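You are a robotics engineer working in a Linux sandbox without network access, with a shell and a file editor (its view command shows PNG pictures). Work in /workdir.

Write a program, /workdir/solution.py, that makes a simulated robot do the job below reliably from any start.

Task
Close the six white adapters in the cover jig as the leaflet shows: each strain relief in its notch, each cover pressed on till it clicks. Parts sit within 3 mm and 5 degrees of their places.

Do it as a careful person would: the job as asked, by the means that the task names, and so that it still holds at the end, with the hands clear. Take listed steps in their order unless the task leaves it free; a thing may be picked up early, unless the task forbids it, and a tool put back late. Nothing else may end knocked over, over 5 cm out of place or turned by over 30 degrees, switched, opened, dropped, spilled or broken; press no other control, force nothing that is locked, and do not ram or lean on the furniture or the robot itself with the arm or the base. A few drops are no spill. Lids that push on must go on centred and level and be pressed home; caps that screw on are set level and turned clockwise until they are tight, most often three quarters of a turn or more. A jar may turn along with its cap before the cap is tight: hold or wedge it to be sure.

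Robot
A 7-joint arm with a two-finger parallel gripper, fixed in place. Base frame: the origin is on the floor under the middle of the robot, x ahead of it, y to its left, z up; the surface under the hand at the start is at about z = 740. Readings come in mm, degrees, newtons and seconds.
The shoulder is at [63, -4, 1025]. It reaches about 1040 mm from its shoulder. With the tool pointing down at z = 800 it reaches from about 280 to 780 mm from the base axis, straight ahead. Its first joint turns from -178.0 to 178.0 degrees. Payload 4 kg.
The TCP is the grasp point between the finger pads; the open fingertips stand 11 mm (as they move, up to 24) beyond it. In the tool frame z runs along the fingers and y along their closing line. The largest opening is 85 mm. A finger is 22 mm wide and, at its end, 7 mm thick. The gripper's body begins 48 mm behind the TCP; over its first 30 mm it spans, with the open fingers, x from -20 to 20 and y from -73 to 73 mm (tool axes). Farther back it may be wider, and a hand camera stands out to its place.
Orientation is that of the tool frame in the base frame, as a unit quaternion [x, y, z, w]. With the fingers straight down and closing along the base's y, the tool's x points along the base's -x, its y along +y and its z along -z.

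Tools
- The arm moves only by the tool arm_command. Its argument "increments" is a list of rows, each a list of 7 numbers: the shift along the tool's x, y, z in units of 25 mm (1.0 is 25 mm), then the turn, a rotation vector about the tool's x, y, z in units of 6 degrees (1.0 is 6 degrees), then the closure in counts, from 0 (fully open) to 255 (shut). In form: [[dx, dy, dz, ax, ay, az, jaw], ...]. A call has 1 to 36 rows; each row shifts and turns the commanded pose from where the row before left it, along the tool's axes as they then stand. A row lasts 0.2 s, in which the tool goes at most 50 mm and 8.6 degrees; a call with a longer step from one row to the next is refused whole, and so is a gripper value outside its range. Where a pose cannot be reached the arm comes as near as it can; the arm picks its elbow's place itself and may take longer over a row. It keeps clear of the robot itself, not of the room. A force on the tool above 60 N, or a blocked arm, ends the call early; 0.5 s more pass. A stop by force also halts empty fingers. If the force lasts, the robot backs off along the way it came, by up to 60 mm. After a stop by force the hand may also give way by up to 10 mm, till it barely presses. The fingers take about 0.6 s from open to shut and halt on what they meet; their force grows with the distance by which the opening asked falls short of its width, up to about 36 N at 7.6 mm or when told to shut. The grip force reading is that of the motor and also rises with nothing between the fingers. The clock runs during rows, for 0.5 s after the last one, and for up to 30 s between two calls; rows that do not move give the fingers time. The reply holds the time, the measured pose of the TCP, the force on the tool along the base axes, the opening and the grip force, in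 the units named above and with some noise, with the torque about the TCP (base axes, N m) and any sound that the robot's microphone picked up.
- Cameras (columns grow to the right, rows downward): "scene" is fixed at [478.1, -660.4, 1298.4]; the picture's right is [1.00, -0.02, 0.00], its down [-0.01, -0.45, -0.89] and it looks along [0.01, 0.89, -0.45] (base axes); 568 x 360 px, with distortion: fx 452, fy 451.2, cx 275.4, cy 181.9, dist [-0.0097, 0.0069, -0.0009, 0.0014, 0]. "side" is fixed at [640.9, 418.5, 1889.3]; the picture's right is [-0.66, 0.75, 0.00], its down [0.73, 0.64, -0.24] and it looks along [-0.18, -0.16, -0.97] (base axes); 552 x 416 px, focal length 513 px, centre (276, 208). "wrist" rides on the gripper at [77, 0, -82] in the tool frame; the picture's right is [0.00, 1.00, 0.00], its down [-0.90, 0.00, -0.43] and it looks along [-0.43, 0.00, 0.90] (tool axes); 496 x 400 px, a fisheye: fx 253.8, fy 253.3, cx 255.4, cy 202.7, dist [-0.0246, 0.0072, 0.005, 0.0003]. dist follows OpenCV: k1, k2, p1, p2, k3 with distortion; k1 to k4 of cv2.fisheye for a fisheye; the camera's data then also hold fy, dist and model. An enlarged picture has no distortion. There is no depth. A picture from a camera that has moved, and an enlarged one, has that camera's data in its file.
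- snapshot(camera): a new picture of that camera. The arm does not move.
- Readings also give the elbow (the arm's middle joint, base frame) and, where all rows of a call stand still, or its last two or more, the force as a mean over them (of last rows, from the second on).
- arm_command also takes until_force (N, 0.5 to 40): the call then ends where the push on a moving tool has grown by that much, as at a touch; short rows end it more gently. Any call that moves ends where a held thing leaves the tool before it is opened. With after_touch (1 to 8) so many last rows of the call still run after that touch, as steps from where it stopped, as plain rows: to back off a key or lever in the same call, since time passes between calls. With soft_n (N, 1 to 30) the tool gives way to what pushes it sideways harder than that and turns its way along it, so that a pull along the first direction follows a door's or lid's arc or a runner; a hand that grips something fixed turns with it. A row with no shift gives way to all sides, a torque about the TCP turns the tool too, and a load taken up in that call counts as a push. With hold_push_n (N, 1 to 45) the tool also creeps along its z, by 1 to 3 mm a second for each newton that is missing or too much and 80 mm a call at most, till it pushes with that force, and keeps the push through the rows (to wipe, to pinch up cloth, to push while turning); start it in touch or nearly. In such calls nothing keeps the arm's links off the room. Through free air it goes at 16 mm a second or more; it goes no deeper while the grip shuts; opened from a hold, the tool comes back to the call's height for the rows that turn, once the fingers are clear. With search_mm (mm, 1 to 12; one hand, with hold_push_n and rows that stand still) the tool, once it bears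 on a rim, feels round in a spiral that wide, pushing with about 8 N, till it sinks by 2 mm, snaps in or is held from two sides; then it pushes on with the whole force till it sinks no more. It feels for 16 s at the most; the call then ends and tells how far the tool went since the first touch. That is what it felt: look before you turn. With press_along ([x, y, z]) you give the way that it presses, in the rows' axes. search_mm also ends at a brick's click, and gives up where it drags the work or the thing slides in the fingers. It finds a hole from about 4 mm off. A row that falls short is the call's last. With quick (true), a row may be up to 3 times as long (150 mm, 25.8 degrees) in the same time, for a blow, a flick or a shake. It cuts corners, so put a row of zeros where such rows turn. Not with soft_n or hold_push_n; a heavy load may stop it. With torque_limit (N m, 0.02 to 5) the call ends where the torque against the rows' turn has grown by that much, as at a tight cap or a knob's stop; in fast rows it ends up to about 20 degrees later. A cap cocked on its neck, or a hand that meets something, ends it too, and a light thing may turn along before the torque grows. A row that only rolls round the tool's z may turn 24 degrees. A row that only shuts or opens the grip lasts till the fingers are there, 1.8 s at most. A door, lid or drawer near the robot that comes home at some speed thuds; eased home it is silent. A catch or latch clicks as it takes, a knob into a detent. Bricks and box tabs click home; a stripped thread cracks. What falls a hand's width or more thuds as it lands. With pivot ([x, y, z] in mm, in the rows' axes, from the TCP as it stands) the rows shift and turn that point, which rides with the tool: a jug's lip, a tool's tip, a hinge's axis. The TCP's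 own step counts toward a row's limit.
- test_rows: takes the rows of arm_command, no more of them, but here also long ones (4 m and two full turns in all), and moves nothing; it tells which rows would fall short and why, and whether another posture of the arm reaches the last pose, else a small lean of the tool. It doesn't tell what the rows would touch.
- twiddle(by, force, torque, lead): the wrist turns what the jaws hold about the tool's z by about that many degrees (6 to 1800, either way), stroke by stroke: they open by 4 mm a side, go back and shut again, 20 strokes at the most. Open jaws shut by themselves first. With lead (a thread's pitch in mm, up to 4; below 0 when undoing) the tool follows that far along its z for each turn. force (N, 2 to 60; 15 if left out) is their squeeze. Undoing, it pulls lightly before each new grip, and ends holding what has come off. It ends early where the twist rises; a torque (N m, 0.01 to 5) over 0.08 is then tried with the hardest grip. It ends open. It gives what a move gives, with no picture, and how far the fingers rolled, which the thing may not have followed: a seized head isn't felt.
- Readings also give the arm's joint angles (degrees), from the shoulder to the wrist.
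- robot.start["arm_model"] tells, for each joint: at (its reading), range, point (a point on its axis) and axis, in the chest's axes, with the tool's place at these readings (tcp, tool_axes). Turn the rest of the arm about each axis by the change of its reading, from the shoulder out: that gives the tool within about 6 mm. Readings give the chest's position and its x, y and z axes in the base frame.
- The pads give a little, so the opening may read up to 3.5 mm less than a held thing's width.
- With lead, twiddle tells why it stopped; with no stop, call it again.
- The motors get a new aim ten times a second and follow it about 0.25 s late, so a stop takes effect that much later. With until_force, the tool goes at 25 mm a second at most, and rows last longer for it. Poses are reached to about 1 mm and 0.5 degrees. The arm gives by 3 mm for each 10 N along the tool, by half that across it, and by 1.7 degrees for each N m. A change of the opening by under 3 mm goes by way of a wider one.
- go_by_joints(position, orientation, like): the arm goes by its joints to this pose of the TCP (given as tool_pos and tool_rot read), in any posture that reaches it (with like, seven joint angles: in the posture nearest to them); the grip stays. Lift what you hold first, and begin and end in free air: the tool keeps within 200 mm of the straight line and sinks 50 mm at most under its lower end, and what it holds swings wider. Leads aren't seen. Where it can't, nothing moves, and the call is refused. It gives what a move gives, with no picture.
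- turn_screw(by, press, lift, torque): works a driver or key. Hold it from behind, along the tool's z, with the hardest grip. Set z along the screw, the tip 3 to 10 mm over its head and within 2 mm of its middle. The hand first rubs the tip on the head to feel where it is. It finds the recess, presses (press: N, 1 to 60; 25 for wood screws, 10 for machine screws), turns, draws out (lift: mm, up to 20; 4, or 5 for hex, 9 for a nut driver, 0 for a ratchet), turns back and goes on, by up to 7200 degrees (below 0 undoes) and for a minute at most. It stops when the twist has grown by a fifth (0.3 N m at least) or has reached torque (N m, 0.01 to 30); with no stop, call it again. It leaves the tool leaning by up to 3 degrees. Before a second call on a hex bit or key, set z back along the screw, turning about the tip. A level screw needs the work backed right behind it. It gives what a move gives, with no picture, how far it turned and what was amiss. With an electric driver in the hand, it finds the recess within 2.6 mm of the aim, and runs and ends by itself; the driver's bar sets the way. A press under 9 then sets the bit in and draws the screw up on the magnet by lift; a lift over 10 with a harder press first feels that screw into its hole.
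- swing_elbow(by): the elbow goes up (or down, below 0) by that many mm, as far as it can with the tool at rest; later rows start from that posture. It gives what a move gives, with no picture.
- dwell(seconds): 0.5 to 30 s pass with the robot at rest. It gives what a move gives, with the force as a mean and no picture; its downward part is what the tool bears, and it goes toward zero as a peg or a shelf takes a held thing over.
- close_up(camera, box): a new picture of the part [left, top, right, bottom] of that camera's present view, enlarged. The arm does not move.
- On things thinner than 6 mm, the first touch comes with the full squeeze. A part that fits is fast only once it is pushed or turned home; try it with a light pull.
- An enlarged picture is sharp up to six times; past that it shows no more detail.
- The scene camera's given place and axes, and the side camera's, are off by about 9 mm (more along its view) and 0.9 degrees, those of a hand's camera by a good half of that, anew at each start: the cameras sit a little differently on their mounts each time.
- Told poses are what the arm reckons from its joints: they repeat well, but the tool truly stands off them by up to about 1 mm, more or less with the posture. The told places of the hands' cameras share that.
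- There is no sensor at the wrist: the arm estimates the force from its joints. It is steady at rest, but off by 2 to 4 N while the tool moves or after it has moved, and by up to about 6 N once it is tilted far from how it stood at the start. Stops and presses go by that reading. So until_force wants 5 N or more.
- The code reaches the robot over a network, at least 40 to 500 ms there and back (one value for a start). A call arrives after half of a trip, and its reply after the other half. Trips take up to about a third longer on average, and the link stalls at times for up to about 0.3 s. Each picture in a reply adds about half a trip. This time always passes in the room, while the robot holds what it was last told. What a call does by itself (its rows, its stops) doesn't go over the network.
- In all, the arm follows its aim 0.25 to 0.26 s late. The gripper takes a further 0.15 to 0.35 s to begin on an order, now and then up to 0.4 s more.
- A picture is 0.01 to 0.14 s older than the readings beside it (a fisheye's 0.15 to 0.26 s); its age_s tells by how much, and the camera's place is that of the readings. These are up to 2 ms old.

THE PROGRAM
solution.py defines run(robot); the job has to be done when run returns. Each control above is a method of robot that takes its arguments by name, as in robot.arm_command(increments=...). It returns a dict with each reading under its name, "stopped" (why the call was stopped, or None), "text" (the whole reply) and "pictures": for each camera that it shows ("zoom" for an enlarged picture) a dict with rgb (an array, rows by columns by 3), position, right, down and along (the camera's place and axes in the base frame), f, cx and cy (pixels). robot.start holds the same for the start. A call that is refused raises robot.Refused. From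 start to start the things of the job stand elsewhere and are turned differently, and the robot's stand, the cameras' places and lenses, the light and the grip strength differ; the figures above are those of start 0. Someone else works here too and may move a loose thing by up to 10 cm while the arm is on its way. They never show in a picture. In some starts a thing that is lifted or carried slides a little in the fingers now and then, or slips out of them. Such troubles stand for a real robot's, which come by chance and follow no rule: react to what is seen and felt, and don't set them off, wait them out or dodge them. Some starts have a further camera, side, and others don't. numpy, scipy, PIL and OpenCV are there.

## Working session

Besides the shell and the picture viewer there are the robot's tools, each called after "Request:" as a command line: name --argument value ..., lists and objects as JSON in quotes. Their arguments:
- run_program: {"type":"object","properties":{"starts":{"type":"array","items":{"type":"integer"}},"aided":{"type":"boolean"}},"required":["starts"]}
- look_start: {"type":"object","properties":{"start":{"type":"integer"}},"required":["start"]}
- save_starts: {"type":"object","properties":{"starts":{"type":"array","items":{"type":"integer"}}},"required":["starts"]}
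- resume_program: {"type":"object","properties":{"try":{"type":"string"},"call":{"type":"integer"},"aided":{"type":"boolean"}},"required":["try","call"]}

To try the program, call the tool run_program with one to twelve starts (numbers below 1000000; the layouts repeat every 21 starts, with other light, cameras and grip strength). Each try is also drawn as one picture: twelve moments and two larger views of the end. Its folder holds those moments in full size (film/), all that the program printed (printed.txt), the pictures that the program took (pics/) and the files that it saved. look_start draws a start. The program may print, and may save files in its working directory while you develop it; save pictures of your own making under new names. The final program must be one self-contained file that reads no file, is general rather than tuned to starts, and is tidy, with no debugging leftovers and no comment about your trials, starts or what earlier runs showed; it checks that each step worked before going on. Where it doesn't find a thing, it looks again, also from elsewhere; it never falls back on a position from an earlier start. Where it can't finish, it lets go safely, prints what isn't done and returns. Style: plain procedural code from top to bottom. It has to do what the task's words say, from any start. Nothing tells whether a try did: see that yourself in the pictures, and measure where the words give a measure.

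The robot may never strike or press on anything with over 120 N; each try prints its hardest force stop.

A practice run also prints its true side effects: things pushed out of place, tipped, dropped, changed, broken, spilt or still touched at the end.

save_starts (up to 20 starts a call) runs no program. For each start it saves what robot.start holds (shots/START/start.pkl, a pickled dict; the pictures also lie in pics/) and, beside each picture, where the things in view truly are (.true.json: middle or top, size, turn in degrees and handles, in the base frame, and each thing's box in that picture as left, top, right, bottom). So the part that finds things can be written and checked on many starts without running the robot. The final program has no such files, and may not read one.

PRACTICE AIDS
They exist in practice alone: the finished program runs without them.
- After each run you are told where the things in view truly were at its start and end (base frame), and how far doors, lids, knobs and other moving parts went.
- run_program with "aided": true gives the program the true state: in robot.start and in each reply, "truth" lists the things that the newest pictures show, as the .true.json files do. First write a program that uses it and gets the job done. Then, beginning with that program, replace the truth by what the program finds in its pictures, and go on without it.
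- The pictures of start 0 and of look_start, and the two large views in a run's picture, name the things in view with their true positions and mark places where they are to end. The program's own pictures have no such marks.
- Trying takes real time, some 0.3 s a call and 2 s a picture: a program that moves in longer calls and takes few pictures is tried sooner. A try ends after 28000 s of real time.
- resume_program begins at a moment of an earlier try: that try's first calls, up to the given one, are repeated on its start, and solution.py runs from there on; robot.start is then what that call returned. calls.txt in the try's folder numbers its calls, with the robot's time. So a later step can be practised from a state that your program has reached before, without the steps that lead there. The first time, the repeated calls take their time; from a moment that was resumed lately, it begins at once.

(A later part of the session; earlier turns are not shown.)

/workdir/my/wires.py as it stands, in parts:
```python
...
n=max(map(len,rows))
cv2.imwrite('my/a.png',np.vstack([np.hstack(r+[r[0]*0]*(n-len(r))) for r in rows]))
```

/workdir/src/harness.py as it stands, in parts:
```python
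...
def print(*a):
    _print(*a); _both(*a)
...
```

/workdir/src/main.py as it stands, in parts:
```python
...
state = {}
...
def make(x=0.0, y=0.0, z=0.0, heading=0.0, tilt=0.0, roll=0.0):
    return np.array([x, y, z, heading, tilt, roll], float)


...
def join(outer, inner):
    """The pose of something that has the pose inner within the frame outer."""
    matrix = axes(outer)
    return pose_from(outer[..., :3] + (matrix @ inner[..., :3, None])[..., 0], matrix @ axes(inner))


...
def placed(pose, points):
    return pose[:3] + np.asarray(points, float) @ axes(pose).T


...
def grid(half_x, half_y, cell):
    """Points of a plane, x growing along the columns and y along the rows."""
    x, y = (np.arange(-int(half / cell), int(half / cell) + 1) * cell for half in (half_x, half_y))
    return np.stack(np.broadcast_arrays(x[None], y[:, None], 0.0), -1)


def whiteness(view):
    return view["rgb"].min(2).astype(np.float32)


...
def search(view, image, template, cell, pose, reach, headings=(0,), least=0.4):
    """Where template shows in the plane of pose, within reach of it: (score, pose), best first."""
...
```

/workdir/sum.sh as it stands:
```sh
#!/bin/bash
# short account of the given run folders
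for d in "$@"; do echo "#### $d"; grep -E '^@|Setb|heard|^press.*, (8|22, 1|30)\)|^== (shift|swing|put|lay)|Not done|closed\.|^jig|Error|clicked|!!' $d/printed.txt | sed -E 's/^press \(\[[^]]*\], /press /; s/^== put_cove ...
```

```bash
cd /workdir; for s in 9 12 16; do W=110 ./sum.sh runs/028_start$s | grep -v "heard: snap\|^== put\|^jig\|^== lay\|^Not done"; done
```

```text
#### runs/028_start9
@ 0 gauge [ 1.2 -0.2  0.6  3.4  1.5  0.7] view 17 [-55.7 -17.6  15.9] yaw 3 tilt 1
@ 0 caught view 19 [-56.4 -16.9  15.9] yaw 2 tilt 2
@ 0 gauge [ 0.5  0.9  0.9  1.2 -3.5  0.1] view 23 [-57.7 -16.2  17. ] yaw 1 tilt 4
@ 0 wire 1
@ 0 caught view 25 [-57.  -15.5  17. ] yaw 1 tilt 4
@ 0 gauge [  1.2   0.3   0.5  -0.6 -10.1 -28.4] view 29 [-57.7 -16.4  18.2] yaw -1 tilt 10
@ 0 wire -1
@ 0 caught view 31 [-57.7 -16.4  18.2] yaw -1 tilt 10
@ 0 gauge [  1.    0.2   0.9   1.4 -12.5   2.5] view 35 [-55.7 -16.6  18.1] yaw 1 tilt 13
@ 0 wire 1
@ 0 caught view 37 [-56.5 -15.9  18.1] yaw -2 tilt 12
Setback: the strain relief of adapter 1 does not sit rightly
@ 1 gauge [ 0.9  0.1  0.4 -0.8  1.8 -3.2] view 41 [-56.1 -16.7  15.9] yaw -1 tilt 4
@ 1 caught view 43 [-56.1 -15.3  15.9] yaw -2 tilt 4
@ 1 gauge [ 0.   0.2  0.4 -1.9 -2.6 -0.9] view 47 [-56.9 -15.7  17.1] yaw -2 tilt 4
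@ 1 wire 1
@ 1 caught view 49 [-56.9 -15.7  17.1] yaw -3 tilt 3
@ 1 gauge [ 1.2  0.1  0.2 -2.7 -6.1  0.1] view 53 [-57.9 -16.5  16.9] yaw -2 tilt 6
@ 1 wire 1
@ 1 caught view 55 [-57.2 -15.8  16.9] yaw -3 tilt 6
@ 1 gauge [ 1.2  0.3  0.6 -1.4 -8.3 -0.3] view 59 [-57.5 -16.1  18. ] yaw -1 tilt 10
@ 1 wire 1
@ 1 caught view 61 [-56.8 -15.4  18. ] yaw -4 tilt 9
Setback: the strain relief of adapter 2 does not sit rightly
@ 2 gauge [0.  0.5 0.5 0.9 1.5 0.8] view 65 [-56.7 -16.4  15.8] yaw 1 tilt 1
@ 3 gauge [ 0.1  1.   0.8  0.2  0.2 -0.3] view 70 [-56.7 -15.7  16. ] yaw 0 tilt 0
@ 4 gauge [ 0.7  0.4  0.6  0.1  0.7 -0.5] view 75 [-55.8 -16.3  16.1] yaw 0 tilt 0
@ 5 caught view 79 [-55.5 -16.1  21. ] yaw 0 tilt 1
Setback: a strain relief caught on its way into the notch
@ 0 gauge [  1.2   0.1   0.6   0.  -16.    6.6] view 83 [-56.6 -16.4  18.7] yaw -1 tilt 16
@ 0 wire 1
@ 0 caught view 85 [-56.6 -16.4  18.7] yaw -1 tilt 15
@ 0 caught view 88 [-55.9 -16.4  22. ] yaw 0 tilt 21
Setback: a strain relief caught on its way into the notch
@ 1 gauge [  1.2   0.5   1.2  -0.6 -13.2  -1. ] view 92 [-56.3 -15.9  18.1] yaw -0 tilt 13
@ 1 wire 1
@ 1 caught view 94 [-56.3 -15.9  18.1] yaw -1 tilt 11
@ 1 caught view 97 [-56.7 -16.   25. ] yaw -1 tilt 18
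Setback: a strain relief caught on its way into the notch
@ 5 gauge [ 0.6 -0.2  0.6  0.3 -6.6 -1. ] view 101 [-56.2 -16.9  17.3] yaw -0 tilt 7
@ 5 wire 1
@ 5 caught view 103 [-56.9 -16.1  17.3] yaw -0 tilt 6
@ 5 gauge [  1.2   0.5  -0.4  -1.7 -13.6  -9.6] view 107 [-57.7 -15.8  18. ] yaw -1 tilt 11
@ 5 wire 1
@ 5 caught view 109 [-57.  -15.1  17. ] yaw -7 tilt 5
@ 5 gauge [  1.2   0.1   0.5  -1.9 -11.5 -24.1] view 113 [-58.  -16.4  17.9] yaw -1 tilt 12
@ 5 wire -1
@ 5 caught view 115 [-58.  -16.4  17.9] yaw -2 tilt 11
@ 5 gauge [  1.2   0.3   0.5  -1.3 -16.1  -2.6] view 119 [-56.8 -16.2  19. ] yaw -0 tilt 16
@ 5 wire 1
@ 5 caught view 121 [-56.8 -16.2  19. ] yaw -1 tilt 16
Setback: the strain relief of adapter 6 does not sit rightly
@ 0 caught view 124 [-57.4 -15.6  25.9] yaw 1 tilt 29
Setback: a strain relief caught on its way into the notch
@ 1 caught view 127 [-57.7 -16.1  26.4] yaw -0 tilt 23
Setback: a strain relief caught on its way into the notch
@ 5 caught view 130 [-57.3 -16.7  25. ] yaw 0 tilt 21
Setback: a strain relief caught on its way into the notch
press 8) -> -0.762
press 8) -> -1.05
press 8) -> -0.752
@ 2 cover [ 0.1  0.4  0.7  1.2  0.8 -8.1] view 168 [-56.9 -16.7  16.1] yaw 1 tilt 8
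@ 3 cover [-0.1 -0.   0.5  0.8  0.5 -0.1] view 170 [-56.7 -16.8  15.9] yaw 1 tilt 0
@ 4 cover [ 0.2  0.6  0.8  2.2  0.7 -7.8] view 172 [-56.7 -17.   15.9] yaw 2 tilt 7
3 of 6 adapters are closed.
#### runs/028_start12
@ 0 gauge [ 1.2 -0.2  0.2 -0.  -0.2  0. ] view 17 [-59.5 -15.7  16.7] yaw -0 tilt 0
@ 0 wire 1
@ 0 caught view 19 [-59.5 -14.3  16.7] yaw -1 tilt 1
@ 0 gauge [ 0.4  0.  -0.   2.4 -5.2 -0.8] view 23 [-59.  -15.4  17.6] yaw 2 tilt 5
@ 0 wire -1
@ 0 caught view 25 [-58.3 -16.1  17.6] yaw 3 tilt 5
Setback: the hand did not get where it should (None)
@ 1 gauge [ 0.1 -1.2  0.1 -0.5  0.5  0.8] view 29 [-58.7 -16.5  16.7] yaw -1 tilt 0
@ 2 gauge [ 0.  -0.4 -0.   0.8  0.1 -1.4] view 34 [-59.1 -15.9  16.5] yaw 1 tilt 1
@ 2 wire 1
@ 2 caught view 36 [-59.1 -17.3  17.5] yaw 2 tilt 1
@ 2 gauge [-0.1  0.1  0.1  2.4  0.2  3.3] view 40 [-59.1 -15.8  16.4] yaw 3 tilt 3
@ 2 wire 1
@ 2 caught view 42 [-59.1 -15.8  17.4] yaw 3 tilt 4
@ 2 gauge [ 0.1 -0.5  0.3  1.8 -3.1  3.2] view 46 [-59.1 -16.3  17.8] yaw 2 tilt 5
@ 2 wire 1
@ 2 caught view 48 [-59.1 -16.3  17.8] yaw 3 tilt 5
Setback: the hand did not get where it should (None)
@ 3 caught view 51 [-58.  -15.6  19.7] yaw -1 tilt 1
Setback: a strain relief caught on its way into the notch
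@ 4 caught view 54 [-58.4 -15.4  19.9] yaw -0 tilt 1
Setback: a strain relief caught on its way into the notch
@ 5 caught view 57 [-57.8 -16.3  19.6] yaw -0 tilt 1
Setback: a strain relief caught on its way into the notch
Setback: adapter 1 was not found in its place
Setback: adapter 3 was not found in its place
@ 3 gauge [-0.1 -1.1  0.3  0.4 -4.5  1.7] view 67 [-59.1 -15.8  17.6] yaw 1 tilt 6
@ 3 wire 1
@ 3 caught view 69 [-59.1 -15.8  17.6] yaw 1 tilt 6
@ 3 gauge [ 1.2  0.1  0.8  0.7 -8.2  3.8] view 73 [-59.1 -15.2  18.6] yaw 0 tilt 11
@ 3 wire 1
@ 3 caught view 75 [-59.1 -15.2  18.6] yaw 2 tilt 10
@ 3 caught view 78 [-58.7 -16.4  22.7] yaw 1 tilt 15
Setback: a strain relief caught on its way into the notch
@ 4 caught view 81 [-58.6 -16.5  19.5] yaw 2 tilt 3
Setback: a strain relief caught on its way into the notch
@ 5 caught view 84 [-58.9 -15.4  20.7] yaw 1 tilt 7
Setback: a strain relief caught on its way into the notch
Setback: adapter 1 was not found in its place
Setback: adapter 3 was not found in its place
@ 3 caught view 93 [-58.5 -16.4  25.6] yaw 1 tilt 20
Setback: a strain relief caught on its way into the notch
@ 4 gauge [ 0.5 -0.7  0.6  2.  -1.9  2.3] view 97 [-59.7 -15.7  17.7] yaw 2 tilt 3
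@ 4 wire 1
@ 4 caught view 99 [-59.  -16.4  17.7] yaw 4 tilt 3
@ 4 gauge [ 1.2 -0.1  0.7  2.3 -7.7  2.4] view 103 [-59.8 -15.2  18.9] yaw 2 tilt 9
@ 4 wire -1
@ 4 caught view 105 [-58.4 -15.2  17.9] yaw 4 tilt 11
Setback: the hand did not get where it should (None)
@ 5 caught view 108 [-58.8 -16.5  21.5] yaw -0 tilt 15
Setback: a strain relief caught on its way into the notch
== shift_cover ([-192.74 367.11 11.25 -126.25 0 0], [0 0 5.02 180 -0 0], [-180 360 11 260 0 0]) t=925.1 call 5
Setback: a cover is no longer where it was
Setback: adapter 1 was not found in its place
Setback: adapter 3 was not found in its place
@ 3 gauge None view 127 [-61.8 -16.7  20.3] yaw 1 tilt 34
Setback: a strain relief was not found
Setback: adapter 5 was not found in its place
@ 5 caught view 138 [-58.2 -17.2  25.8] yaw 1 tilt 21
Setback: a strain relief caught on its way into the notch
Setback: adapter 1 was not found in its place
Setback: adapter 3 was not found in its place
Setback: a strain relief was not found
Setback: adapter 5 was not found in its place
@ 5 caught view 155 [-58.4 -16.3  26.7] yaw 2 tilt 29
Setback: a strain relief caught on its way into the notch
Setback: adapter 1 was not found in its place
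Setback: adapter 3 was not found in its place
@ 3 gauge None view 166 [-63.9 -17.6  20.9] yaw 1 tilt 34
Setback: a strain relief was not found
Setback: adapter 5 was not found in its place
@ 5 gauge None view 177 [-61.1 -17.6  22.8] yaw 3 tilt 41
@ 5 gauge None view 182 [-63.4 -17.4  22.6] yaw 2 tilt 41
@ 5 gauge None view 187 [-63.5 -17.5  22.7] yaw 2 tilt 41
@ 5 gauge None view 192 [-63.5 -17.3  22.4] yaw 2 tilt 41
Setback: the strain relief of adapter 6 does not sit rightly
== shift_cover ([-105.36 378.04 11.07 -131.37 -0 0], [0 0 5.02 180 -0 0], [-120 380 11 260 0 0]) t=1231.9 call
press 8) -> -0.213
@ 1 cover [ 0.5  0.5  0.2 -0.1  1.2  4.7] view 213 [-59.  -14.8  16.7] yaw -1 tilt 4
1 of 6 adapters are closed.
#### runs/028_start16
@ 0 gauge [ 0.7  0.4  0.5 -0.8  0.1  1.4] view 17 [-57.5 -16.   16.3] yaw -1 tilt 0
@ 1 gauge [ 0.2  0.4 -0.   0.1  0.2  1.5] view 22 [-58.  -15.8  16.3] yaw 0 tilt 0
@ 2 gauge [ 0.6 -0.2  0.3 -0.2  0.7  1.5] view 27 [-57.8 -16.6  16.4] yaw 0 tilt 1
@ 3 gauge [-0.1  0.4  0.2 -0.2 -0.   1.4] view 32 [-58.1 -16.3  16.1] yaw 0 tilt 0
@ 4 gauge [0.6 0.6 1.1 3.  0.7 2.1] view 37 [-56.6 -16.4  16.7] yaw 3 tilt 0
@ 4 caught view 39 [-57.3 -15.7  16.7] yaw 1 tilt 0
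@ 4 gauge [ 1.2 -0.5  1.5  0.9 -5.9  3.5] view 43 [-58.1 -17.4  17.7] yaw 2 tilt 7
@ 4 wire 1
@ 4 caught view 45 [-57.4 -16.7  17.7] yaw 1 tilt 7
@ 4 gauge [ 0.1 -0.3  1.3  0.3 -7.3  2.5] view 49 [-58.1 -16.6  18.3] yaw -0 tilt 9
@ 4 wire 1
@ 4 caught view 51 [-57.4 -17.3  18.3] yaw 2 tilt 8
@ 4 caught view 54 [-56.8 -16.7  22.3] yaw 1 tilt 14
Setback: a strain relief caught on its way into the notch
@ 5 gauge [ 0.1 -0.2  0.4  0.5  0.6  1.6] view 58 [-57.7 -16.9  16.5] yaw 0 tilt 0
@ 4 caught view 62 [-57.5 -17.1  25.5] yaw -1 tilt 20
Setback: a strain relief caught on its way into the notch
@ 4 caught view 65 [-55.7 -15.1  25.5] yaw 1 tilt 27
Setback: a strain relief caught on its way into the notch
press 8) -> -0.57
press 8) -> -0.33
== swing_cover ([116.45 438.93 10.46 -60.88 -0 -0], [141.1 497.58 22.04 39.12 22 -0 128.87 490.77 22.04 39.12 
== shift_cover ([84.65 401.46 10.34 -29.78 0 -0], [-1.33 0 6.36 0 8 0], [60 400 11 340 0 0]) t=551.2 call 352
press 8) -> -0.997
== shift_cover ([-159.85 -323.04 10.27 151.5 0 0], [0 0 5.02 180 -0 0], [-180 300 11 160 0 0]) t=622.5 call 40
press 8) -> -0.0347
== shift_cover ([35.59 -360.26 10.35 -6.46 0 0], [-1.33 0 6.36 0 8 0], [0 -340 11 0 0 0]) t=694.2 call 450
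press 8) -> -0.367
@ 0 cover [ 0.   0.1  0.8  3.9  0.6 -2.9] view 152 [-57.4 -17.   16. ] yaw 4 tilt 5
@ 1 cover [ 0.4 -0.1  0.5 -0.8  0.8  4.5] view 154 [-57.4 -16.8  16.4] yaw -1 tilt 2
@ 2 cover [ 0.4  0.1  0.9  2.2  1.7 -0.9] view 156 [-58.  -16.6  16.1] yaw 2 tilt 3
@ 3 cover [ 0.5  0.3  0.9 -0.6  2.1  6.9] view 158 [-57.8 -16.3  16.3] yaw -1 tilt 3
@ 5 cover [ 0.2  0.1  0.7 -0.3  1.1 13.1] view 160 [-57.2 -16.5  16.6] yaw -1 tilt 9
5 of 6 adapters are closed.
```

```bash
cd /workdir; for s in 14 19; do W=110 ./sum.sh runs/028_start$s | grep -v "heard: snap\|^jig\|^== lay\|^Not done" | uniq -c | cut -c5- | head -62; done
```

```text
  1 #### runs/028_start14
  1 @ 0 gauge [ 0.6  0.8  1.2  2.9  0.3 -0.9] view 17 [-57.1 -16.4  16. ] yaw 3 tilt 2
  1 @ 1 gauge [-0.1  0.9  0.7  0.5  0.8  2. ] view 22 [-57.9 -16.2  15.7] yaw -0 tilt 1
  1 @ 2 gauge [ 0.7  0.4  1.3 -0.9  0.6  0.9] view 27 [-57.  -17.3  15.9] yaw -1 tilt 0
  1 @ 3 caught view 31 [-58.5 -16.4  17.9] yaw -0 tilt 1
  1 Setback: a strain relief caught on its way into the notch
  1 @ 4 gauge [ 0.4  0.9  0.4 -1.  -0.5  0.3] view 35 [-57.2 -16.7  16.6] yaw -1 tilt 1
  1 @ 5 gauge [0.1 1.4 1.  0.8 2.1 0.7] view 40 [-57.8 -16.2  15.6] yaw 1 tilt 2
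  1 @ 3 gauge [ 0.8  0.4  1.2 -1.1 -5.2  2.6] view 45 [-57.7 -16.7  16.6] yaw -2 tilt 6
  1 @ 3 wire 1
  1 @ 3 caught view 47 [-57.7 -16.7  16.6] yaw -2 tilt 6
  1 @ 3 gauge [ 0.4  0.4  0.7 -2.  -3.5  2.1] view 51 [-58.  -16.5  16.8] yaw -2 tilt 3
  1 @ 3 wire 1
  1 @ 3 caught view 53 [-58.  -16.5  16.8] yaw -4 tilt 3
  1 @ 3 gauge [ 0.6  0.7  1.7 -2.9 -6.7  1.8] view 57 [-57.3 -16.8  17.8] yaw -3 tilt 8
  1 @ 3 wire 1
  1 @ 3 caught view 59 [-58.1 -16.1  17.8] yaw -4 tilt 8
  1 @ 3 caught view 62 [-56.6 -17.3  20.5] yaw 0 tilt 14
  1 Setback: the hand did not get where it should (None)
  1 Setback: adapter 4 was not found in its place
  1 == put 0) t=471.7 call 280
  1 press 8) -> -0.846
  1 == shift_cover ([-39.7 474.39 9.66 -15.31 0 -0], [-1.33 0 6.36 0 8 0], [-40 420 11 340 0 0]) t=493.1 call 298
  1 == put 1) t=534.8 call 323
  1 press 8) -> -0.698
  1 == swing_cover ([143.57 385.28 9.31 81.97 -0 0], [186.61 341.35 20.62 -3.03 33 0 172.75 343.3 20.62 -3.03 33 0
  1 == shift_cover ([110.85 386.59 9.5 72.77 0 0], [-5.19 0 7.86 0 33 0], [0 360 11 80 0 0]) t=583.4 call 353
  1 == put 2) t=627.6 call 377
  1 press 8) -> -0.425
  1 == put 5) t=675.0 call 409
  1 press 8) -> -0.756
  1 == shift_cover ([-53.43 -413.39 9.6 -12.78 0 0], [-15 0 5.02 0 -0 0], [-60 -400 11 340 0 0]) t=696.9 call 428
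  1 == put 4) t=740.8 call 454
  1 Setback: the hand did not get where it should (stopped in row 5: the force on the tool changed by as much as w
  1 Setback: no cover can be taken as it lies
  3 Setback: adapter 4 was not found in its place
  1 == shift_cover ([0.33 -131.16 37.26 -1.81 -3.12 1.45], [0 0 5.02 0 -0 0], [-20 -340 11 0 0 0]) t=788.4 call 49
  1 Setback: the hand did not get where it should (None)
  3 Setback: adapter 4 was not found in its place
  1 == swing_cover ([164 -299.47 8.91 -79.42 0 -0], [218.32 -330.97 19.77 -21.92 38 0 204.56 -333.54 19.77 -21.92 
  1 Setback: no cover can be taken as it lies
  3 Setback: adapter 4 was not found in its place
  1 == swing_cover ([104.46 -298.62 8.04 -109.86 -0 -0], [137.47 -352.12 19.6 -29.86 28 0 124.3 -347.36 19.6 -29.8
  1 Setback: no cover can be taken as it lies
  3 Setback: adapter 4 was not found in its place
  1 Setback: no cover can be taken as it lies
  3 Setback: adapter 4 was not found in its place
  1 Setback: no cover can be taken as it lies
  3 Setback: adapter 4 was not found in its place
  1 Setback: no cover can be taken as it lies
  3 Setback: adapter 4 was not found in its place
  1 Setback: no cover can be taken as it lies
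  3 Setback: adapter 4 was not found in its place
  1 Setback: no cover can be taken as it lies
  3 Setback: adapter 4 was not found in its place
  1 Setback: no cover can be taken as it lies
  3 Setback: adapter 4 was not found in its place
  1 Setback: no cover can be taken as it lies
  3 Setback: adapter 4 was not found in its place
  1 Setback: no cover can be taken as it lies
  3 Setback: adapter 4 was not found in its place
  1 Setback: no cover can be taken as it lies
  1 #### runs/028_start19
  1 @ 0 gauge [ 0.6  0.4  0.2  3.9  0.4 -2.1] view 17 [-59.2 -16.3  16.7] yaw 4 tilt 2
  1 @ 0 caught view 19 [-57.8 -16.3  16.7] yaw 6 tilt 1
  1 @ 0 gauge [-0.2  0.7 -0.4  0.7 -0.5 -1.9] view 23 [-59.4 -15.   17.7] yaw 1 tilt 1
  1 @ 0 wire 1
  1 @ 0 caught view 25 [-59.3 -16.4  16.7] yaw 1 tilt 1
  1 @ 0 gauge [ 0.1 -0.1  0.6  2.6 -4.6  2.3] view 29 [-59.1 -16.3  18. ] yaw 3 tilt 5
  1 @ 0 wire 1
  1 @ 0 caught view 31 [-59.1 -17.7  18. ] yaw 4 tilt 5
  1 @ 0 gauge [ 0.8  0.5  0.5  2.1 -9.4 -0.4] view 35 [-58.8 -15.5  19. ] yaw 2 tilt 9
  1 @ 0 wire 1
  1 @ 0 caught view 37 [-58.1 -16.2  19. ] yaw 2 tilt 9
  1 Setback: the strain relief of adapter 1 does not sit rightly
  1 @ 1 gauge [-0.   0.2  0.4  0.1  1.  -0.2] view 41 [-59.4 -15.4  17. ] yaw 0 tilt 1
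  1 @ 2 gauge [ 0.2 -0.5  0.1  1.   0.4 -0.1] view 46 [-59.6 -16.2  17.3] yaw 1 tilt 1
  1 @ 3 gauge [ 0.8 -0.3  0.4  0.1  0.1  0.3] view 51 [-58.9 -15.8  17.1] yaw 0 tilt 0
  1 @ 4 gauge [ 0.4 -0.5  0.4  0.9  1.4  0.1] view 56 [-59.  -15.8  17. ] yaw 1 tilt 2
  1 @ 4 wire 1
  1 @ 4 caught view 58 [-59.  -17.2  17. ] yaw 2 tilt 2
  1 @ 4 gauge [ 1.   0.5  0.1  2.6 -3.7 -2.4] view 62 [-58.4 -15.   18. ] yaw 2 tilt 4
  1 @ 4 caught view 64 [-57.7 -15.7  18. ] yaw 3 tilt 4
  1 @ 4 gauge [ 1.2  0.1  1.1  1.6 -7.4  0.4] view 68 [-59.3 -15.6  19.3] yaw 1 tilt 8
  1 @ 4 wire 1
  1 @ 4 caught view 70 [-59.3 -15.6  19.3] yaw 2 tilt 8
  1 @ 4 caught view 73 [-58.6 -14.2  23.3] yaw 0 tilt 14
  1 Setback: a strain relief caught on its way into the notch
  1 @ 5 gauge [-0.   0.1 -0.9  0.2  0.4 -0.3] view 77 [-59.  -15.5  16. ] yaw 0 tilt 1
  1 @ 0 caught view 81 [-59.4 -15.9  24.1] yaw 2 tilt 15
  1 Setback: a strain relief caught on its way into the notch
  1 @ 4 caught view 84 [-58.6 -16.2  25.8] yaw 1 tilt 22
  1 Setback: a strain relief caught on its way into the notch
  1 @ 0 caught view 87 [-58.6 -15.7  25.1] yaw 0 tilt 20
  1 Setback: a strain relief caught on its way into the notch
  1 @ 4 caught view 90 [-58.5 -15.6  26.9] yaw -0 tilt 29
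  1 Setback: a strain relief caught on its way into the notch
  1 == shift_cover ([-152.76 399.16 10.82 -123.1 0 0], [0 0 5.02 180 -0 0], [-160 400 11 260 0 0]) t=715.0 call 42
  1 == put 1) t=757.5 call 454
  1 press 8) -> -0.0689
  1 == put 2) t=794.7 call 481
  1 press 8) -> -0.268
  1 Setback: no cover can be taken as it lies
  1 @ 0 caught view 129 [-58.5 -16.7  27.1] yaw 1 tilt 25
  1 Setback: a strain relief caught on its way into the notch
  1 @ 4 gauge None view 132 [-59.8 -15.5  24.3] yaw -2 tilt 38
  1 @ 4 gauge None view 135 [-62.1 -15.5  24. ] yaw -3 tilt 38
  1 @ 4 gauge None view 138 [-61.9 -15.5  24.2] yaw -3 tilt 38
  1 @ 4 gauge None view 141 [-62.2 -15.4  24.3] yaw -3 tilt 38
  1 Setback: the strain relief of adapter 5 does not sit rightly
  1 @ 0 gauge None view 144 [-59.7 -16.6  24.1] yaw -1 tilt 34
  1 @ 0 gauge None view 147 [-61.9 -16.8  23.8] yaw -1 tilt 34
  1 @ 0 gauge None view 150 [-61.9 -16.9  24.2] yaw -1 tilt 34
  1 @ 0 gauge None view 153 [-62.5 -16.6  24.1] yaw -1 tilt 34
  1 Setback: the strain relief of adapter 1 does not sit rightly
  1 @ 4 gauge None view 156 [-61.9 -15.2  24. ] yaw -3 tilt 38
  1 @ 4 gauge None view 159 [-61.7 -15.5  24.3] yaw -3 tilt 38
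  1 @ 4 gauge None view 162 [-62.3 -15.6  24.1] yaw -3 tilt 38
  1 @ 4 gauge None view 165 [-62.1 -15.6  24. ] yaw -3 tilt 38
  1 Setback: the strain relief of adapter 5 does not sit rightly
  1 @ 0 gauge None view 168 [-62.1 -16.5  23.9] yaw -1 tilt 34
  1 @ 0 gauge None view 171 [-62.3 -16.6  23.8] yaw -1 tilt 34
  1 @ 0 gauge None view 174 [-62.  -16.9  23.9] yaw -1 tilt 34
  1 @ 0 gauge None view 177 [-62.2 -17.   23.8] yaw -1 tilt 34
```

```bash
cd /workdir; cat > my/multi.py <<'E'
import sys,pickle,numpy as np,cv2
# multi.py RUN ncols size start:idx,idx ...
run=sys.argv[1]; nc=int(sys.argv[2]); size=int(sys.argv[3]); ims=[]
for a in sys.argv[4:]:
    s,ii=a.split(':'); L=pickle.load(open(f'runs/{run}_start{s}/log.pkl','rb'))
    for i in map(int,ii.split(',')):
        im=cv2.resize(np.ascontiguousarray(L[i]['rgb'][...,::-1]),(size,size),interpolation=cv2.INTER_AREA)
        cv2.putText(im,f'{s}:{i}',(5,20),0,0.7,(0,255,255),2); ims.append(im)
    del L
while len(ims)%nc: ims.append(ims[0]*0)
cv2.imwrite('my/a.png',np.vstack([np.hstack(ims[r:r+nc]) for r in range(0,len(ims),nc)]))
E
python3 my/multi.py 028 4 400 0:36 9:79 12:51,54,57,18,35 14:31 19:57,18 9:18 16:38
for s in 0 9 12 14; do grep -B4 -m3 "caught view" runs/028_start$s/moves.txt | grep "f=7\|f=9\|caught" | cut -c1-200; done
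```

```text
   118 t=204.0 move1 f=9 at [-68.95 -146.11 41.71 0.21 -0.11 0.04] err [-0.34 -0.3 0.62 0.25 -0.11 0.04] F [0.9, -2.6, 0.2] w 9.6 j [23, 48, 4, 82, -4, 49, 27] 
   119 t=206.1 move1 f=7 at [-68.74 -145.61 40.61 0.21 -0.11 0.04] err [-0.13 0.19 7.02 0.25 -0.11 0.04] F [-0.1, -2.4, 1.2] w 9.6 j [23, 48, 4, 82, -4, 49, 27] STOP
@ 4 caught view 36 [-57.7 -16.5  18.3] yaw -0 tilt 1
   170 t=293.6 move1 f=9 at [-67.75 -147.03 43.71 1.7 -0.05 -0.11] err [0.47 0.26 -0.3 0.07 -0.05 -0.11] F [0.1, -2.4, 1.2] w 19.5 j [22, 48, 1, 82, -1, 50, 26] 
   171 t=294.9 move1 f=9 at [-68.74 -147.03 40.71 1.7 -0.05 -0.11] err [-0.52 0.26 0.7 0.07 -0.05 -0.11] F [0.4, -1.6, 1.4] w 19.5 j [22, 48, 1, 82, -1, 49, 26] 
@ 4 caught view 47 [-58.5 -16.8  17.3] yaw 2 tilt 4
   189 t=328.4 move1 f=9 at [-67.54 -147.1 41.61 0.83 0.33 -0.39] err [0.78 -0.15 1.17 0.36 0.33 -0.39] F [0.1, -1.6, 4.6] w 9.9 j [22, 48, 1, 83, -1, 49, 26] 
   190 t=330.6 move1 f=7 at [-67.89 -147.03 41.61 0.83 0.11 -0.04] err [0.43 -0.08 8.67 0.36 0.11 -0.04] F [0.2, -1.5, 3.6] w 9.9 j [22, 48, 1, 82, -1, 49, 26] STOP
@ 4 caught view 50 [-57.9 -16.2  21.6] yaw 1 tilt 10
   46 t=80.8 move1 f=9 at [-69.28 196.73 44.19 3.02 0.04 0.36] err [0.62 -0.28 -0.02 -0.31 0.04 0.36] F [-0.3, 1.2, -0.3] w 19.6 j [69, 42, 6, 98, -6, 41, -12] 
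   47 t=82.3 move1 f=9 at [-70.77 196.94 40.19 3.32 -0.05 -0.1] err [-0.87 -0.06 -0.02 -0 -0.05 -0.1] F [-0.7, -0.4, -0.7] w 19.6 j [69, 42, 6, 98, -6, 41, -12] 
@ 0 caught view 19 [-56.4 -16.9  15.9] yaw 2 tilt 2
   77 t=134.4 move1 f=9 at [-69.21 198.78 45.19 1.42 -0.11 0.05] err [0.1 0.15 0.77 0.31 -0.11 0.05] F [-2.6, 1.4, 0.3] w 20.5 j [69, 42, 6, 97, -6, 42, -14] 
   78 t=135.8 move1 f=9 at [-69.21 198.49 39.89 0.91 -0.11 0.04] err [0.1 -0.14 -0.53 -0.2 -0.11 0.04] F [-0.7, 0.3, 0.3] w 20.5 j [69, 42, 6, 97, -6, 41, -14] 
@ 0 caught view 25 [-57.  -15.5  17. ] yaw 1 tilt 4
   108 t=187.3 move1 f=9 at [-69.57 199.7 44.19 -1.45 0.04 0.11] err [0.42 0.28 0.45 -0.22 0.04 0.11] F [-2.3, 0.8, 0.7] w 20.5 j [68, 42, 4, 97, -4, 41, -18] 
   109 t=188.7 move1 f=9 at [-69.99 199.27 39.69 -1.45 0.04 0.11] err [-0.01 -0.15 -0.05 -0.22 0.04 0.11] F [-1.3, 0.2, -0.3] w 20.5 j [68, 42, 4, 98, -4, 40, -18] 
@ 0 caught view 31 [-57.7 -16.4  18.2] yaw -1 tilt 10
   46 t=86.4 move1 f=9 at [-68.8 198.56 43.39 -0.24 -0.23 0.34] err [0.02 -0.06 -0.06 -0.12 -0.23 0.34] F [0.1, 1.0, 0.9] w 20.4 j [65, 52, 7, 75, -7, 54, -12] 
   47 t=87.8 move1 f=9 at [-67.81 198.7 41.89 0.27 0.3 0.12] err [1.01 0.08 2.44 0.39 0.3 0.12] F [0.0, -1.5, 4.4] w 20.4 j [66, 51, 7, 75, -7, 53, -12] 
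@ 0 caught view 19 [-59.5 -14.3  16.7] yaw -1 tilt 1
   77 t=143.3 move1 f=9 at [-70.36 197.29 43.29 2.37 0.31 -0.14] err [-0.28 0.08 0 0.15 0.31 -0.14] F [0.2, -0.7, 0.0] w 20.4 j [65, 51, 6, 76, -6, 53, -10] 
   78 t=144.8 move1 f=9 at [-70.08 197.15 39.79 2.37 -0.01 0.26] err [0 -0.07 0.5 0.15 -0.01 0.26] F [-0.5, -0.4, 0.4] w 20.4 j [65, 52, 6, 76, -6, 53, -10] 
@ 0 caught view 25 [-58.3 -16.1  17.6] yaw 3 tilt 5
   129 t=237.8 move1 f=9 at [-69.66 26.52 43.09 0.73 -0.45 -0.18] err [0.06 0.68 -0.33 0.06 -0.45 -0.18] F [1.0, -1.4, 1.0] w 20.4 j [48, 49, 6, 81, -6, 51, 5] 
   130 t=239.2 move1 f=9 at [-70.01 25.61 39.59 0.73 0.26 0.02] err [-0.3 -0.24 0.17 0.06 0.26 0.02] F [1.5, -1.5, -0.1] w 20.4 j [48, 49, 6, 82, -6, 49, 6] 
@ 2 caught view 36 [-59.1 -17.3  17.5] yaw 2 tilt 1
   97 t=167.0 move1 f=9 at [-67.92 -59.73 41.05 0.01 0.27 -0.24] err [0.03 -0.06 0.16 0.05 0.27 -0.24] F [1.0, 0.1, 1.1] w 9.7 j [38, 49, 4, 81, -4, 50, 12] 
   98 t=169.1 move1 f=7 at [-68.28 -59.52 41.05 0.05 0.17 -0.19] err [-0.32 0.16 7.66 0.09 0.17 -0.19] F [0.4, -0.6, 1.1] w 9.7 j [38, 49, 4, 81, -4, 50, 12] STOP
@ 3 caught view 31 [-58.5 -16.4  17.9] yaw -0 tilt 1
   170 t=293.2 move1 f=9 at [-69.62 -58.88 44.45 -1.54 -0.09 -0.21] err [-0.15 -0.2 -0.18 0.05 -0.09 -0.21] F [0.5, -0.2, 0.2] w 20.4 j [37, 49, 1, 80, -1, 51, 8] 
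   171 t=294.5 move1 f=9 at [-69.48 -58.88 40.65 -1.54 -0.09 -0.21] err [-0.01 -0.2 0.02 0.05 -0.09 -0.21] F [0.1, 0.2, 0.4] w 20.4 j [37, 49, 1, 80, -1, 50, 8] 
@ 3 caught view 47 [-57.7 -16.7  16.6] yaw -2 tilt 6
   201 t=346.0 move1 f=9 at [-69.97 -57.82 43.75 -2.67 -0.04 -0.11] err [-0.18 0.12 -0.2 0.04 -0.04 -0.11] F [-0.2, 0.3, 0.0] w 20.4 j [37, 49, 1, 81, 0, 50, 6] 
   202 t=347.2 move1 f=9 at [-69.62 -57.89 40.25 -2.67 0.07 -0.15] err [0.18 0.05 0.3 0.04 0.07 -0.15] F [-0.3, -0.6, 0.7] w 20.4 j [37, 49, 1, 81, 0, 50, 6] 
@ 3 caught view 53 [-58.  -16.5  16.8] yaw -4 tilt 3
```

View /workdir/my/a.png

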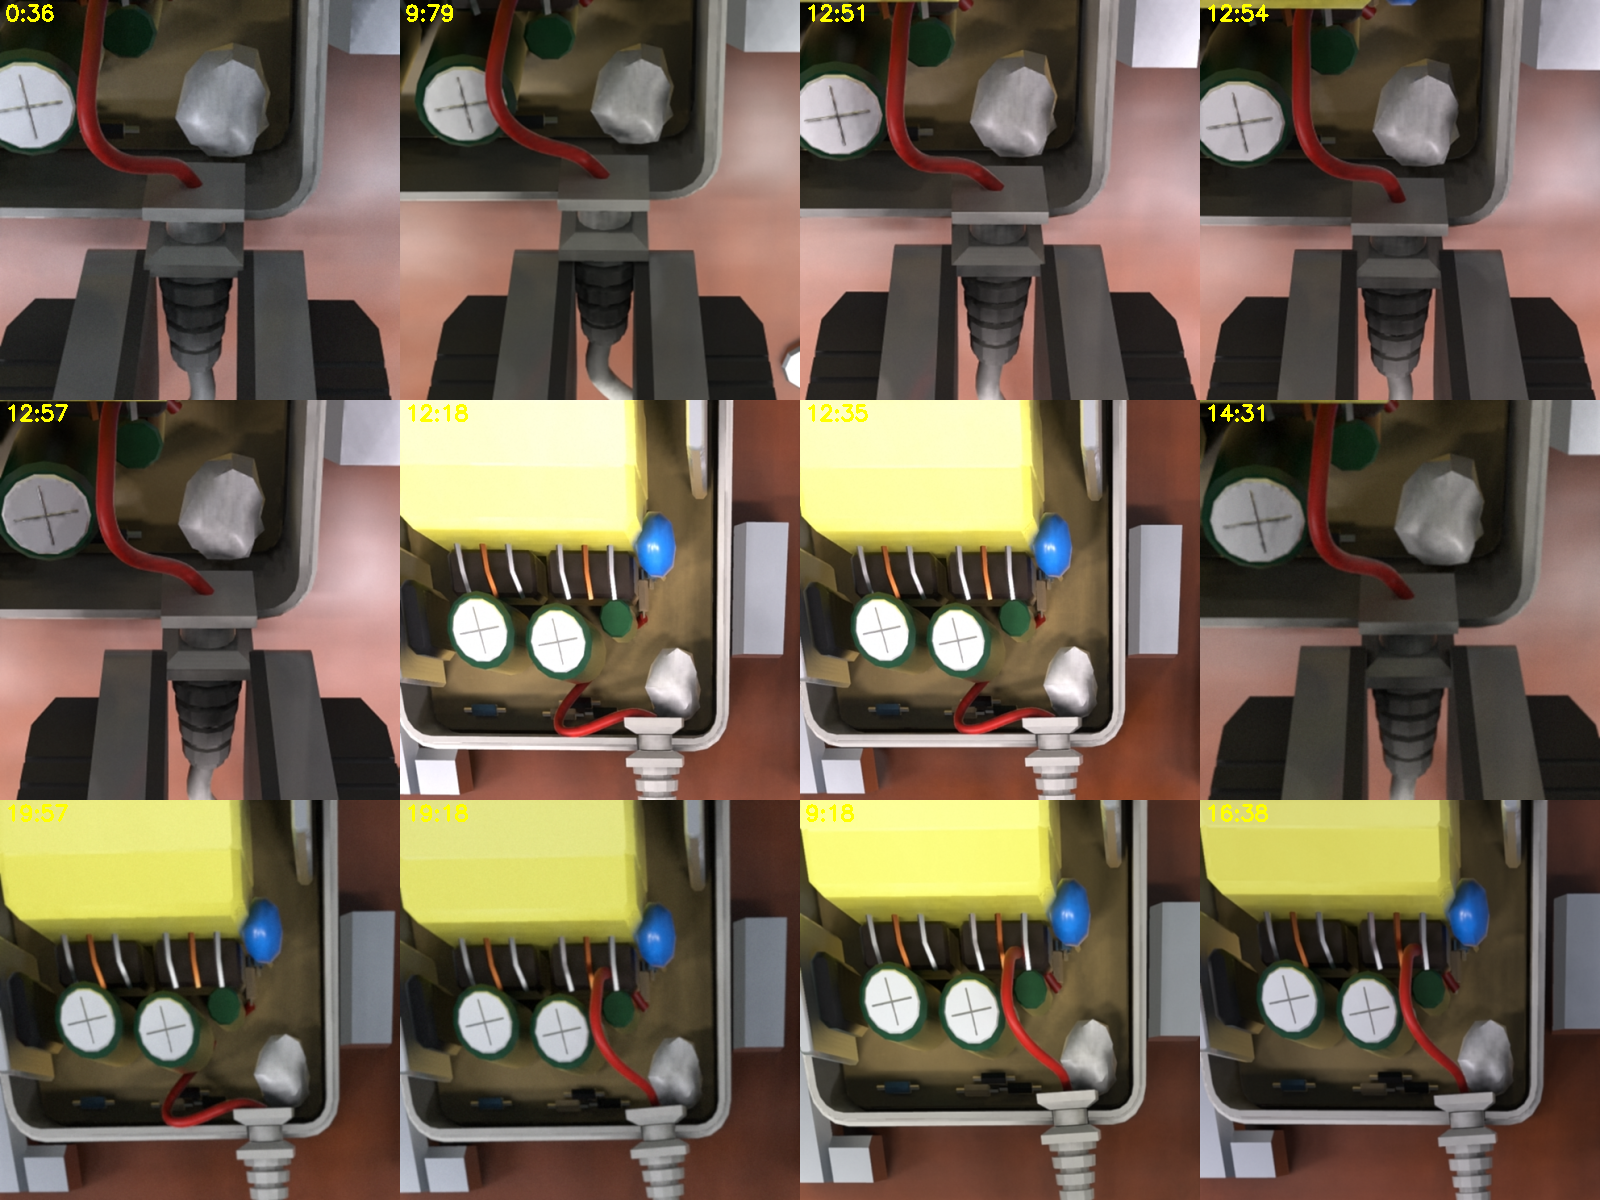

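```bash
cd /workdir; for s in 0 2 4 5 6 7 9 10 12 14 16 19; do echo -n "$s "; grep "^jig" runs/028_start$s/printed.txt | cut -c1-170; done; head -40 runs/028_start7/printed.txt | cut -c1-170; python3 my/multi.py 028 4 400 7:4,5,6,7,8,9,10,11
```

```text
0 jig [520.14 350.8 748.39 45.07 -0 0] leaflet [111 -2 -8 -1.5 -20 0] wall 276.0 mount [4.76 4.52 0.13 -0.36 0.02 -0.1] real 776 cpu 26 pics 123
2 jig [450.26 491.96 747.67 45.29 -0 0] leaflet [126 2 -8 0 -20 0] wall 272.0 mount [-1.82 -3.4 -3.95 -0.36 -0.11 -0.42] real 862 cpu 41 pics 144
4 jig [415.25 387.25 748.81 44.53 -0 0] leaflet [114 22 -8 4.5 -20 0] wall 280.0 mount [-1.14 4.66 1.81 0.36 -0.22 0.46] real 781 cpu 35 pics 135
5 jig [412.94 456.87 749.56 45.16 -0 0] leaflet [129 26 -8 -1.5 -20 0] wall 276.0 mount [3.03 1.72 -3.93 0.18 -0.13 -0.19] real 806 cpu 34 pics 134
6 jig [484.43 316.37 748.9 45 -0 0] leaflet [123 -14 -8 0 -20 0] wall 276.0 mount [1.99 -0.7 1.84 -0.16 0.57 0.08] real 854 cpu 44 pics 146
7 jig [481.86 320.64 748 45.36 -0 0] leaflet [90 0 -8 0 -20 0] wall 280.0 mount [0 0 0 0 0 0] real 168 cpu 4 pics 40
9 jig [449.38 352.25 748.61 44.99 -0 0] leaflet [111 -82 -8 3 -20 0] wall 276.0 mount [1.57 -1.06 -11.21 -0.11 0.06 0.21] real 1360 cpu 26 pics 173
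10 jig [521.4 422.54 747.94 45.09 -0 0] leaflet [120 2 -8 0 -20 0] wall 276.0 mount [2.22 2.03 -5.06 -0.19 0.01 -0.1] real 877 cpu 42 pics 146
12 jig [522.52 422.9 748.21 45.17 -0 0] leaflet [129 -22 -8 3 -20 0] wall 276.0 mount [-2.35 2.03 -4.67 -0.18 0.1 -0.62] real 1397 cpu 34 pics 214
14 jig [519 422.68 749.05 45.12 -0 0] leaflet [108 -2 -8 1.5 -20 0] wall 276.0 mount [-2.03 2.35 0.35 0.24 0.06 0.38] real 1829 cpu 216 pics 512
16 jig [519.99 352.74 748.81 45.06 -0 0] leaflet [132 -58 -8 -1.5 -20 0] wall 276.0 mount [-0.21 1.87 2.5 0.1 0.32 -0.19] real 941 cpu 51 pics 161
19 jig [485.42 458.34 747.95 45.12 -0 0] leaflet [114 2 -8 -1.5 -20 0] wall 276.0 mount [3.9 -2.36 3.62 0.46 0.37 -0.21] real 1586 cpu 66 pics 384
transformer_row  -> [629.53 151.76 568.04 215.06 506.84 277.27 445.64 338.21 383.8 401.32 323.63 458.66]
transformer_row  -> [626.66 155.66 562.88 218.82 499.99 281.94 437.13 343.9 375.96 406.86]
transformer_row  -> [621.41 159.41 560.85 220.42 500.64 280.18 439.82 339.36 379.7 397.98 319.23 457.77]
transformer_row  -> [630.15 158.85 568.5 220.5 505.66 283.34 442.5 346.5 379.5 409.5 315 474]
Setback: the hand camera could not be calibrated
transformer_row  -> [629.53 151.76 568.04 215.06 506.84 277.27 445.64 338.21 383.8 401.32 323.63 458.66]
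transformer_row  -> [626.66 155.66 562.88 218.82 499.99 281.94 437.13 343.9 375.96 406.86]
transformer_row  -> [621.41 159.41 560.85 220.42 500.64 280.18 439.82 339.36 379.7 397.98 319.23 457.77]
transformer_row  -> [631.5 157.5 568.5 220.5 505.66 283.34 442.5 346.5 379.34 409.66 314.67 475.11]
Setback: the hand camera could not be calibrated
transformer_row  -> [629.53 151.76 568.04 215.06 506.84 277.27 445.64 338.21 383.8 401.32 323.63 458.66]
transformer_row  -> [626.66 155.66 562.88 218.82 499.99 281.94 437.13 343.9 375.96 406.86]
transformer_row  -> [621.41 159.41 560.85 220.42 500.64 280.18 439.82 339.36 379.7 397.98 319.23 457.77]
transformer_row  -> [631.29 160.16 568.5 222 507 283.5 441.26 345.53 378 409.5 313.5 474]
Setback: the hand camera could not be calibrated
Not done: adapter 1 has neither its strain relief nor its cover fitted.
Not done: adapter 2 has neither its strain relief nor its cover fitted.
Not done: adapter 3 has neither its strain relief nor its cover fitted.
Not done: adapter 4 has neither its strain relief nor its cover fitted.
Not done: adapter 5 has neither its strain relief nor its cover fitted.
Not done: adapter 6 has neither its strain relief nor its cover fitted.
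0 of 6 adapters are closed.
jig [481.86 320.64 748 45.36 -0 0] leaflet [90 0 -8 0 -20 0] wall 280.0 mount [0 0 0 0 0 0] real 168 cpu 4 pics 40
                                                                                                                                                                          
```

View /workdir/my/a.png

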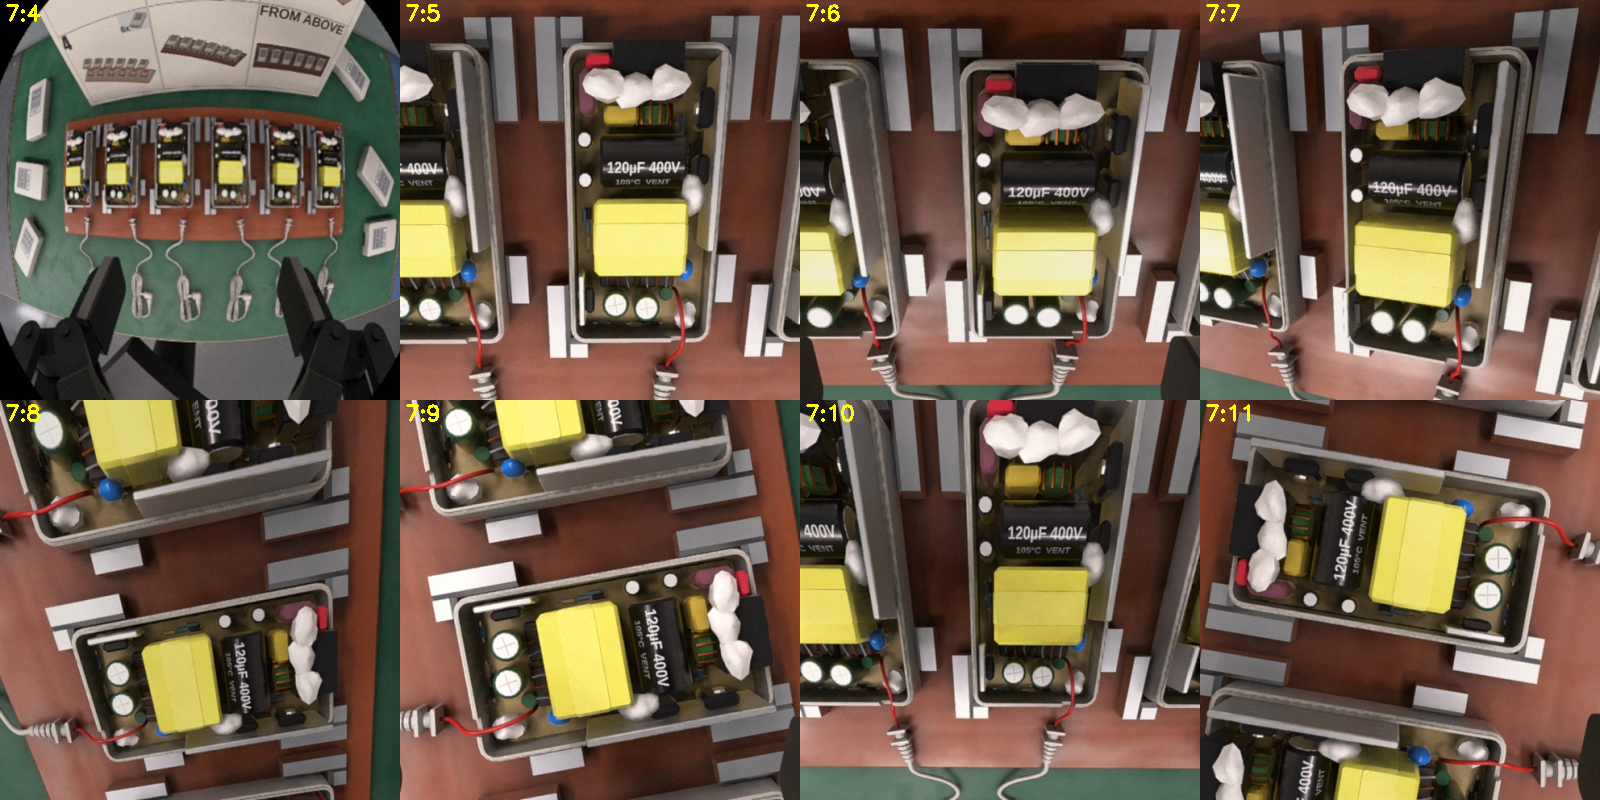

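```bash
cd /workdir; cat > my/t7.py <<'E'
import sys,pickle,numpy as np
sys.path.insert(0,'src'); import main as m
np.set_printoptions(precision=2,suppress=True,linewidth=200)
L=pickle.load(open('runs/028_start7/log.pkl','rb'))
for i in (5,6,7,10):
    v=L[i]; m.state.update(jig=v['jig'],mount=v['mount'],hand=v['hand'])
    a=v['adapters'][2]; image=m.whiteness(v); cell=0.2
    print(i)
    for mark,radius in zip(m.MARKS,m.MARK_RADII):
        disc=np.clip((radius-np.linalg.norm(m.grid(radius+1.2,radius+1.2,cell),axis=-1))/0.4,-1,1)
        print('  ',[(round(s,2),(h[:3]-m.placed(a,mark))[:2]) for s,h in m.search(v,image,disc,cell,m.join(a,m.make(*mark)),20,least=0.6)][:3])
E
python3 my/t7.py
```

```text
5
   [(0.95, array([-3.27, -2.26])), (0.95, array([ -4.77, -15.34]))]
   [(0.95, array([-1.85,  9.99])), (0.95, array([-3.35, -3.09]))]
   [(0.99, array([-13.14,  -1.55])), (0.98, array([ 0.75, -1.56]))]
   [(0.99, array([-0.14, -1.55])), (0.98, array([13.75, -1.56]))]
6
   [(0.88, array([-10.69,  -2.62]))]
   [(0.88, array([-10.79,  -4.01])), (0.88, array([-9.27,  9.63]))]
   [(0.97, array([-18.52,  -1.47])), (0.97, array([-4.09, -1.49]))]
   [(0.97, array([-5.52, -1.46])), (0.97, array([ 8.91, -1.49]))]
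7
   [(0.87, array([-7.83, -1.76])), (0.86, array([ -9.38, -15.37])), (0.72, array([ 0.95, 17.38]))]
   [(0.87, array([-6.41, 10.49])), (0.86, array([-7.96, -3.12])), (0.68, array([ -2.21, -15.78]))]
   [(0.98, array([-15.8 ,  -0.75])), (0.98, array([-1.43, -0.76])), (0.64, array([ 12.8 , -14.89]))]
   [(0.98, array([-2.8 , -0.75])), (0.98, array([11.57, -0.76])), (0.63, array([ 0.73, -7.76]))]
10
   [(0.89, array([-3.64, -2.69])), (0.89, array([ -5.02, -16.39]))]
   [(0.89, array([-2.22,  9.56])), (0.89, array([-3.6 , -4.14]))]
   [(0.96, array([-11.04,  -1.41])), (0.96, array([ 3.44, -1.42]))]
   [(0.96, array([ 1.96, -1.41])), (0.96, array([16.44, -1.42]))]
```

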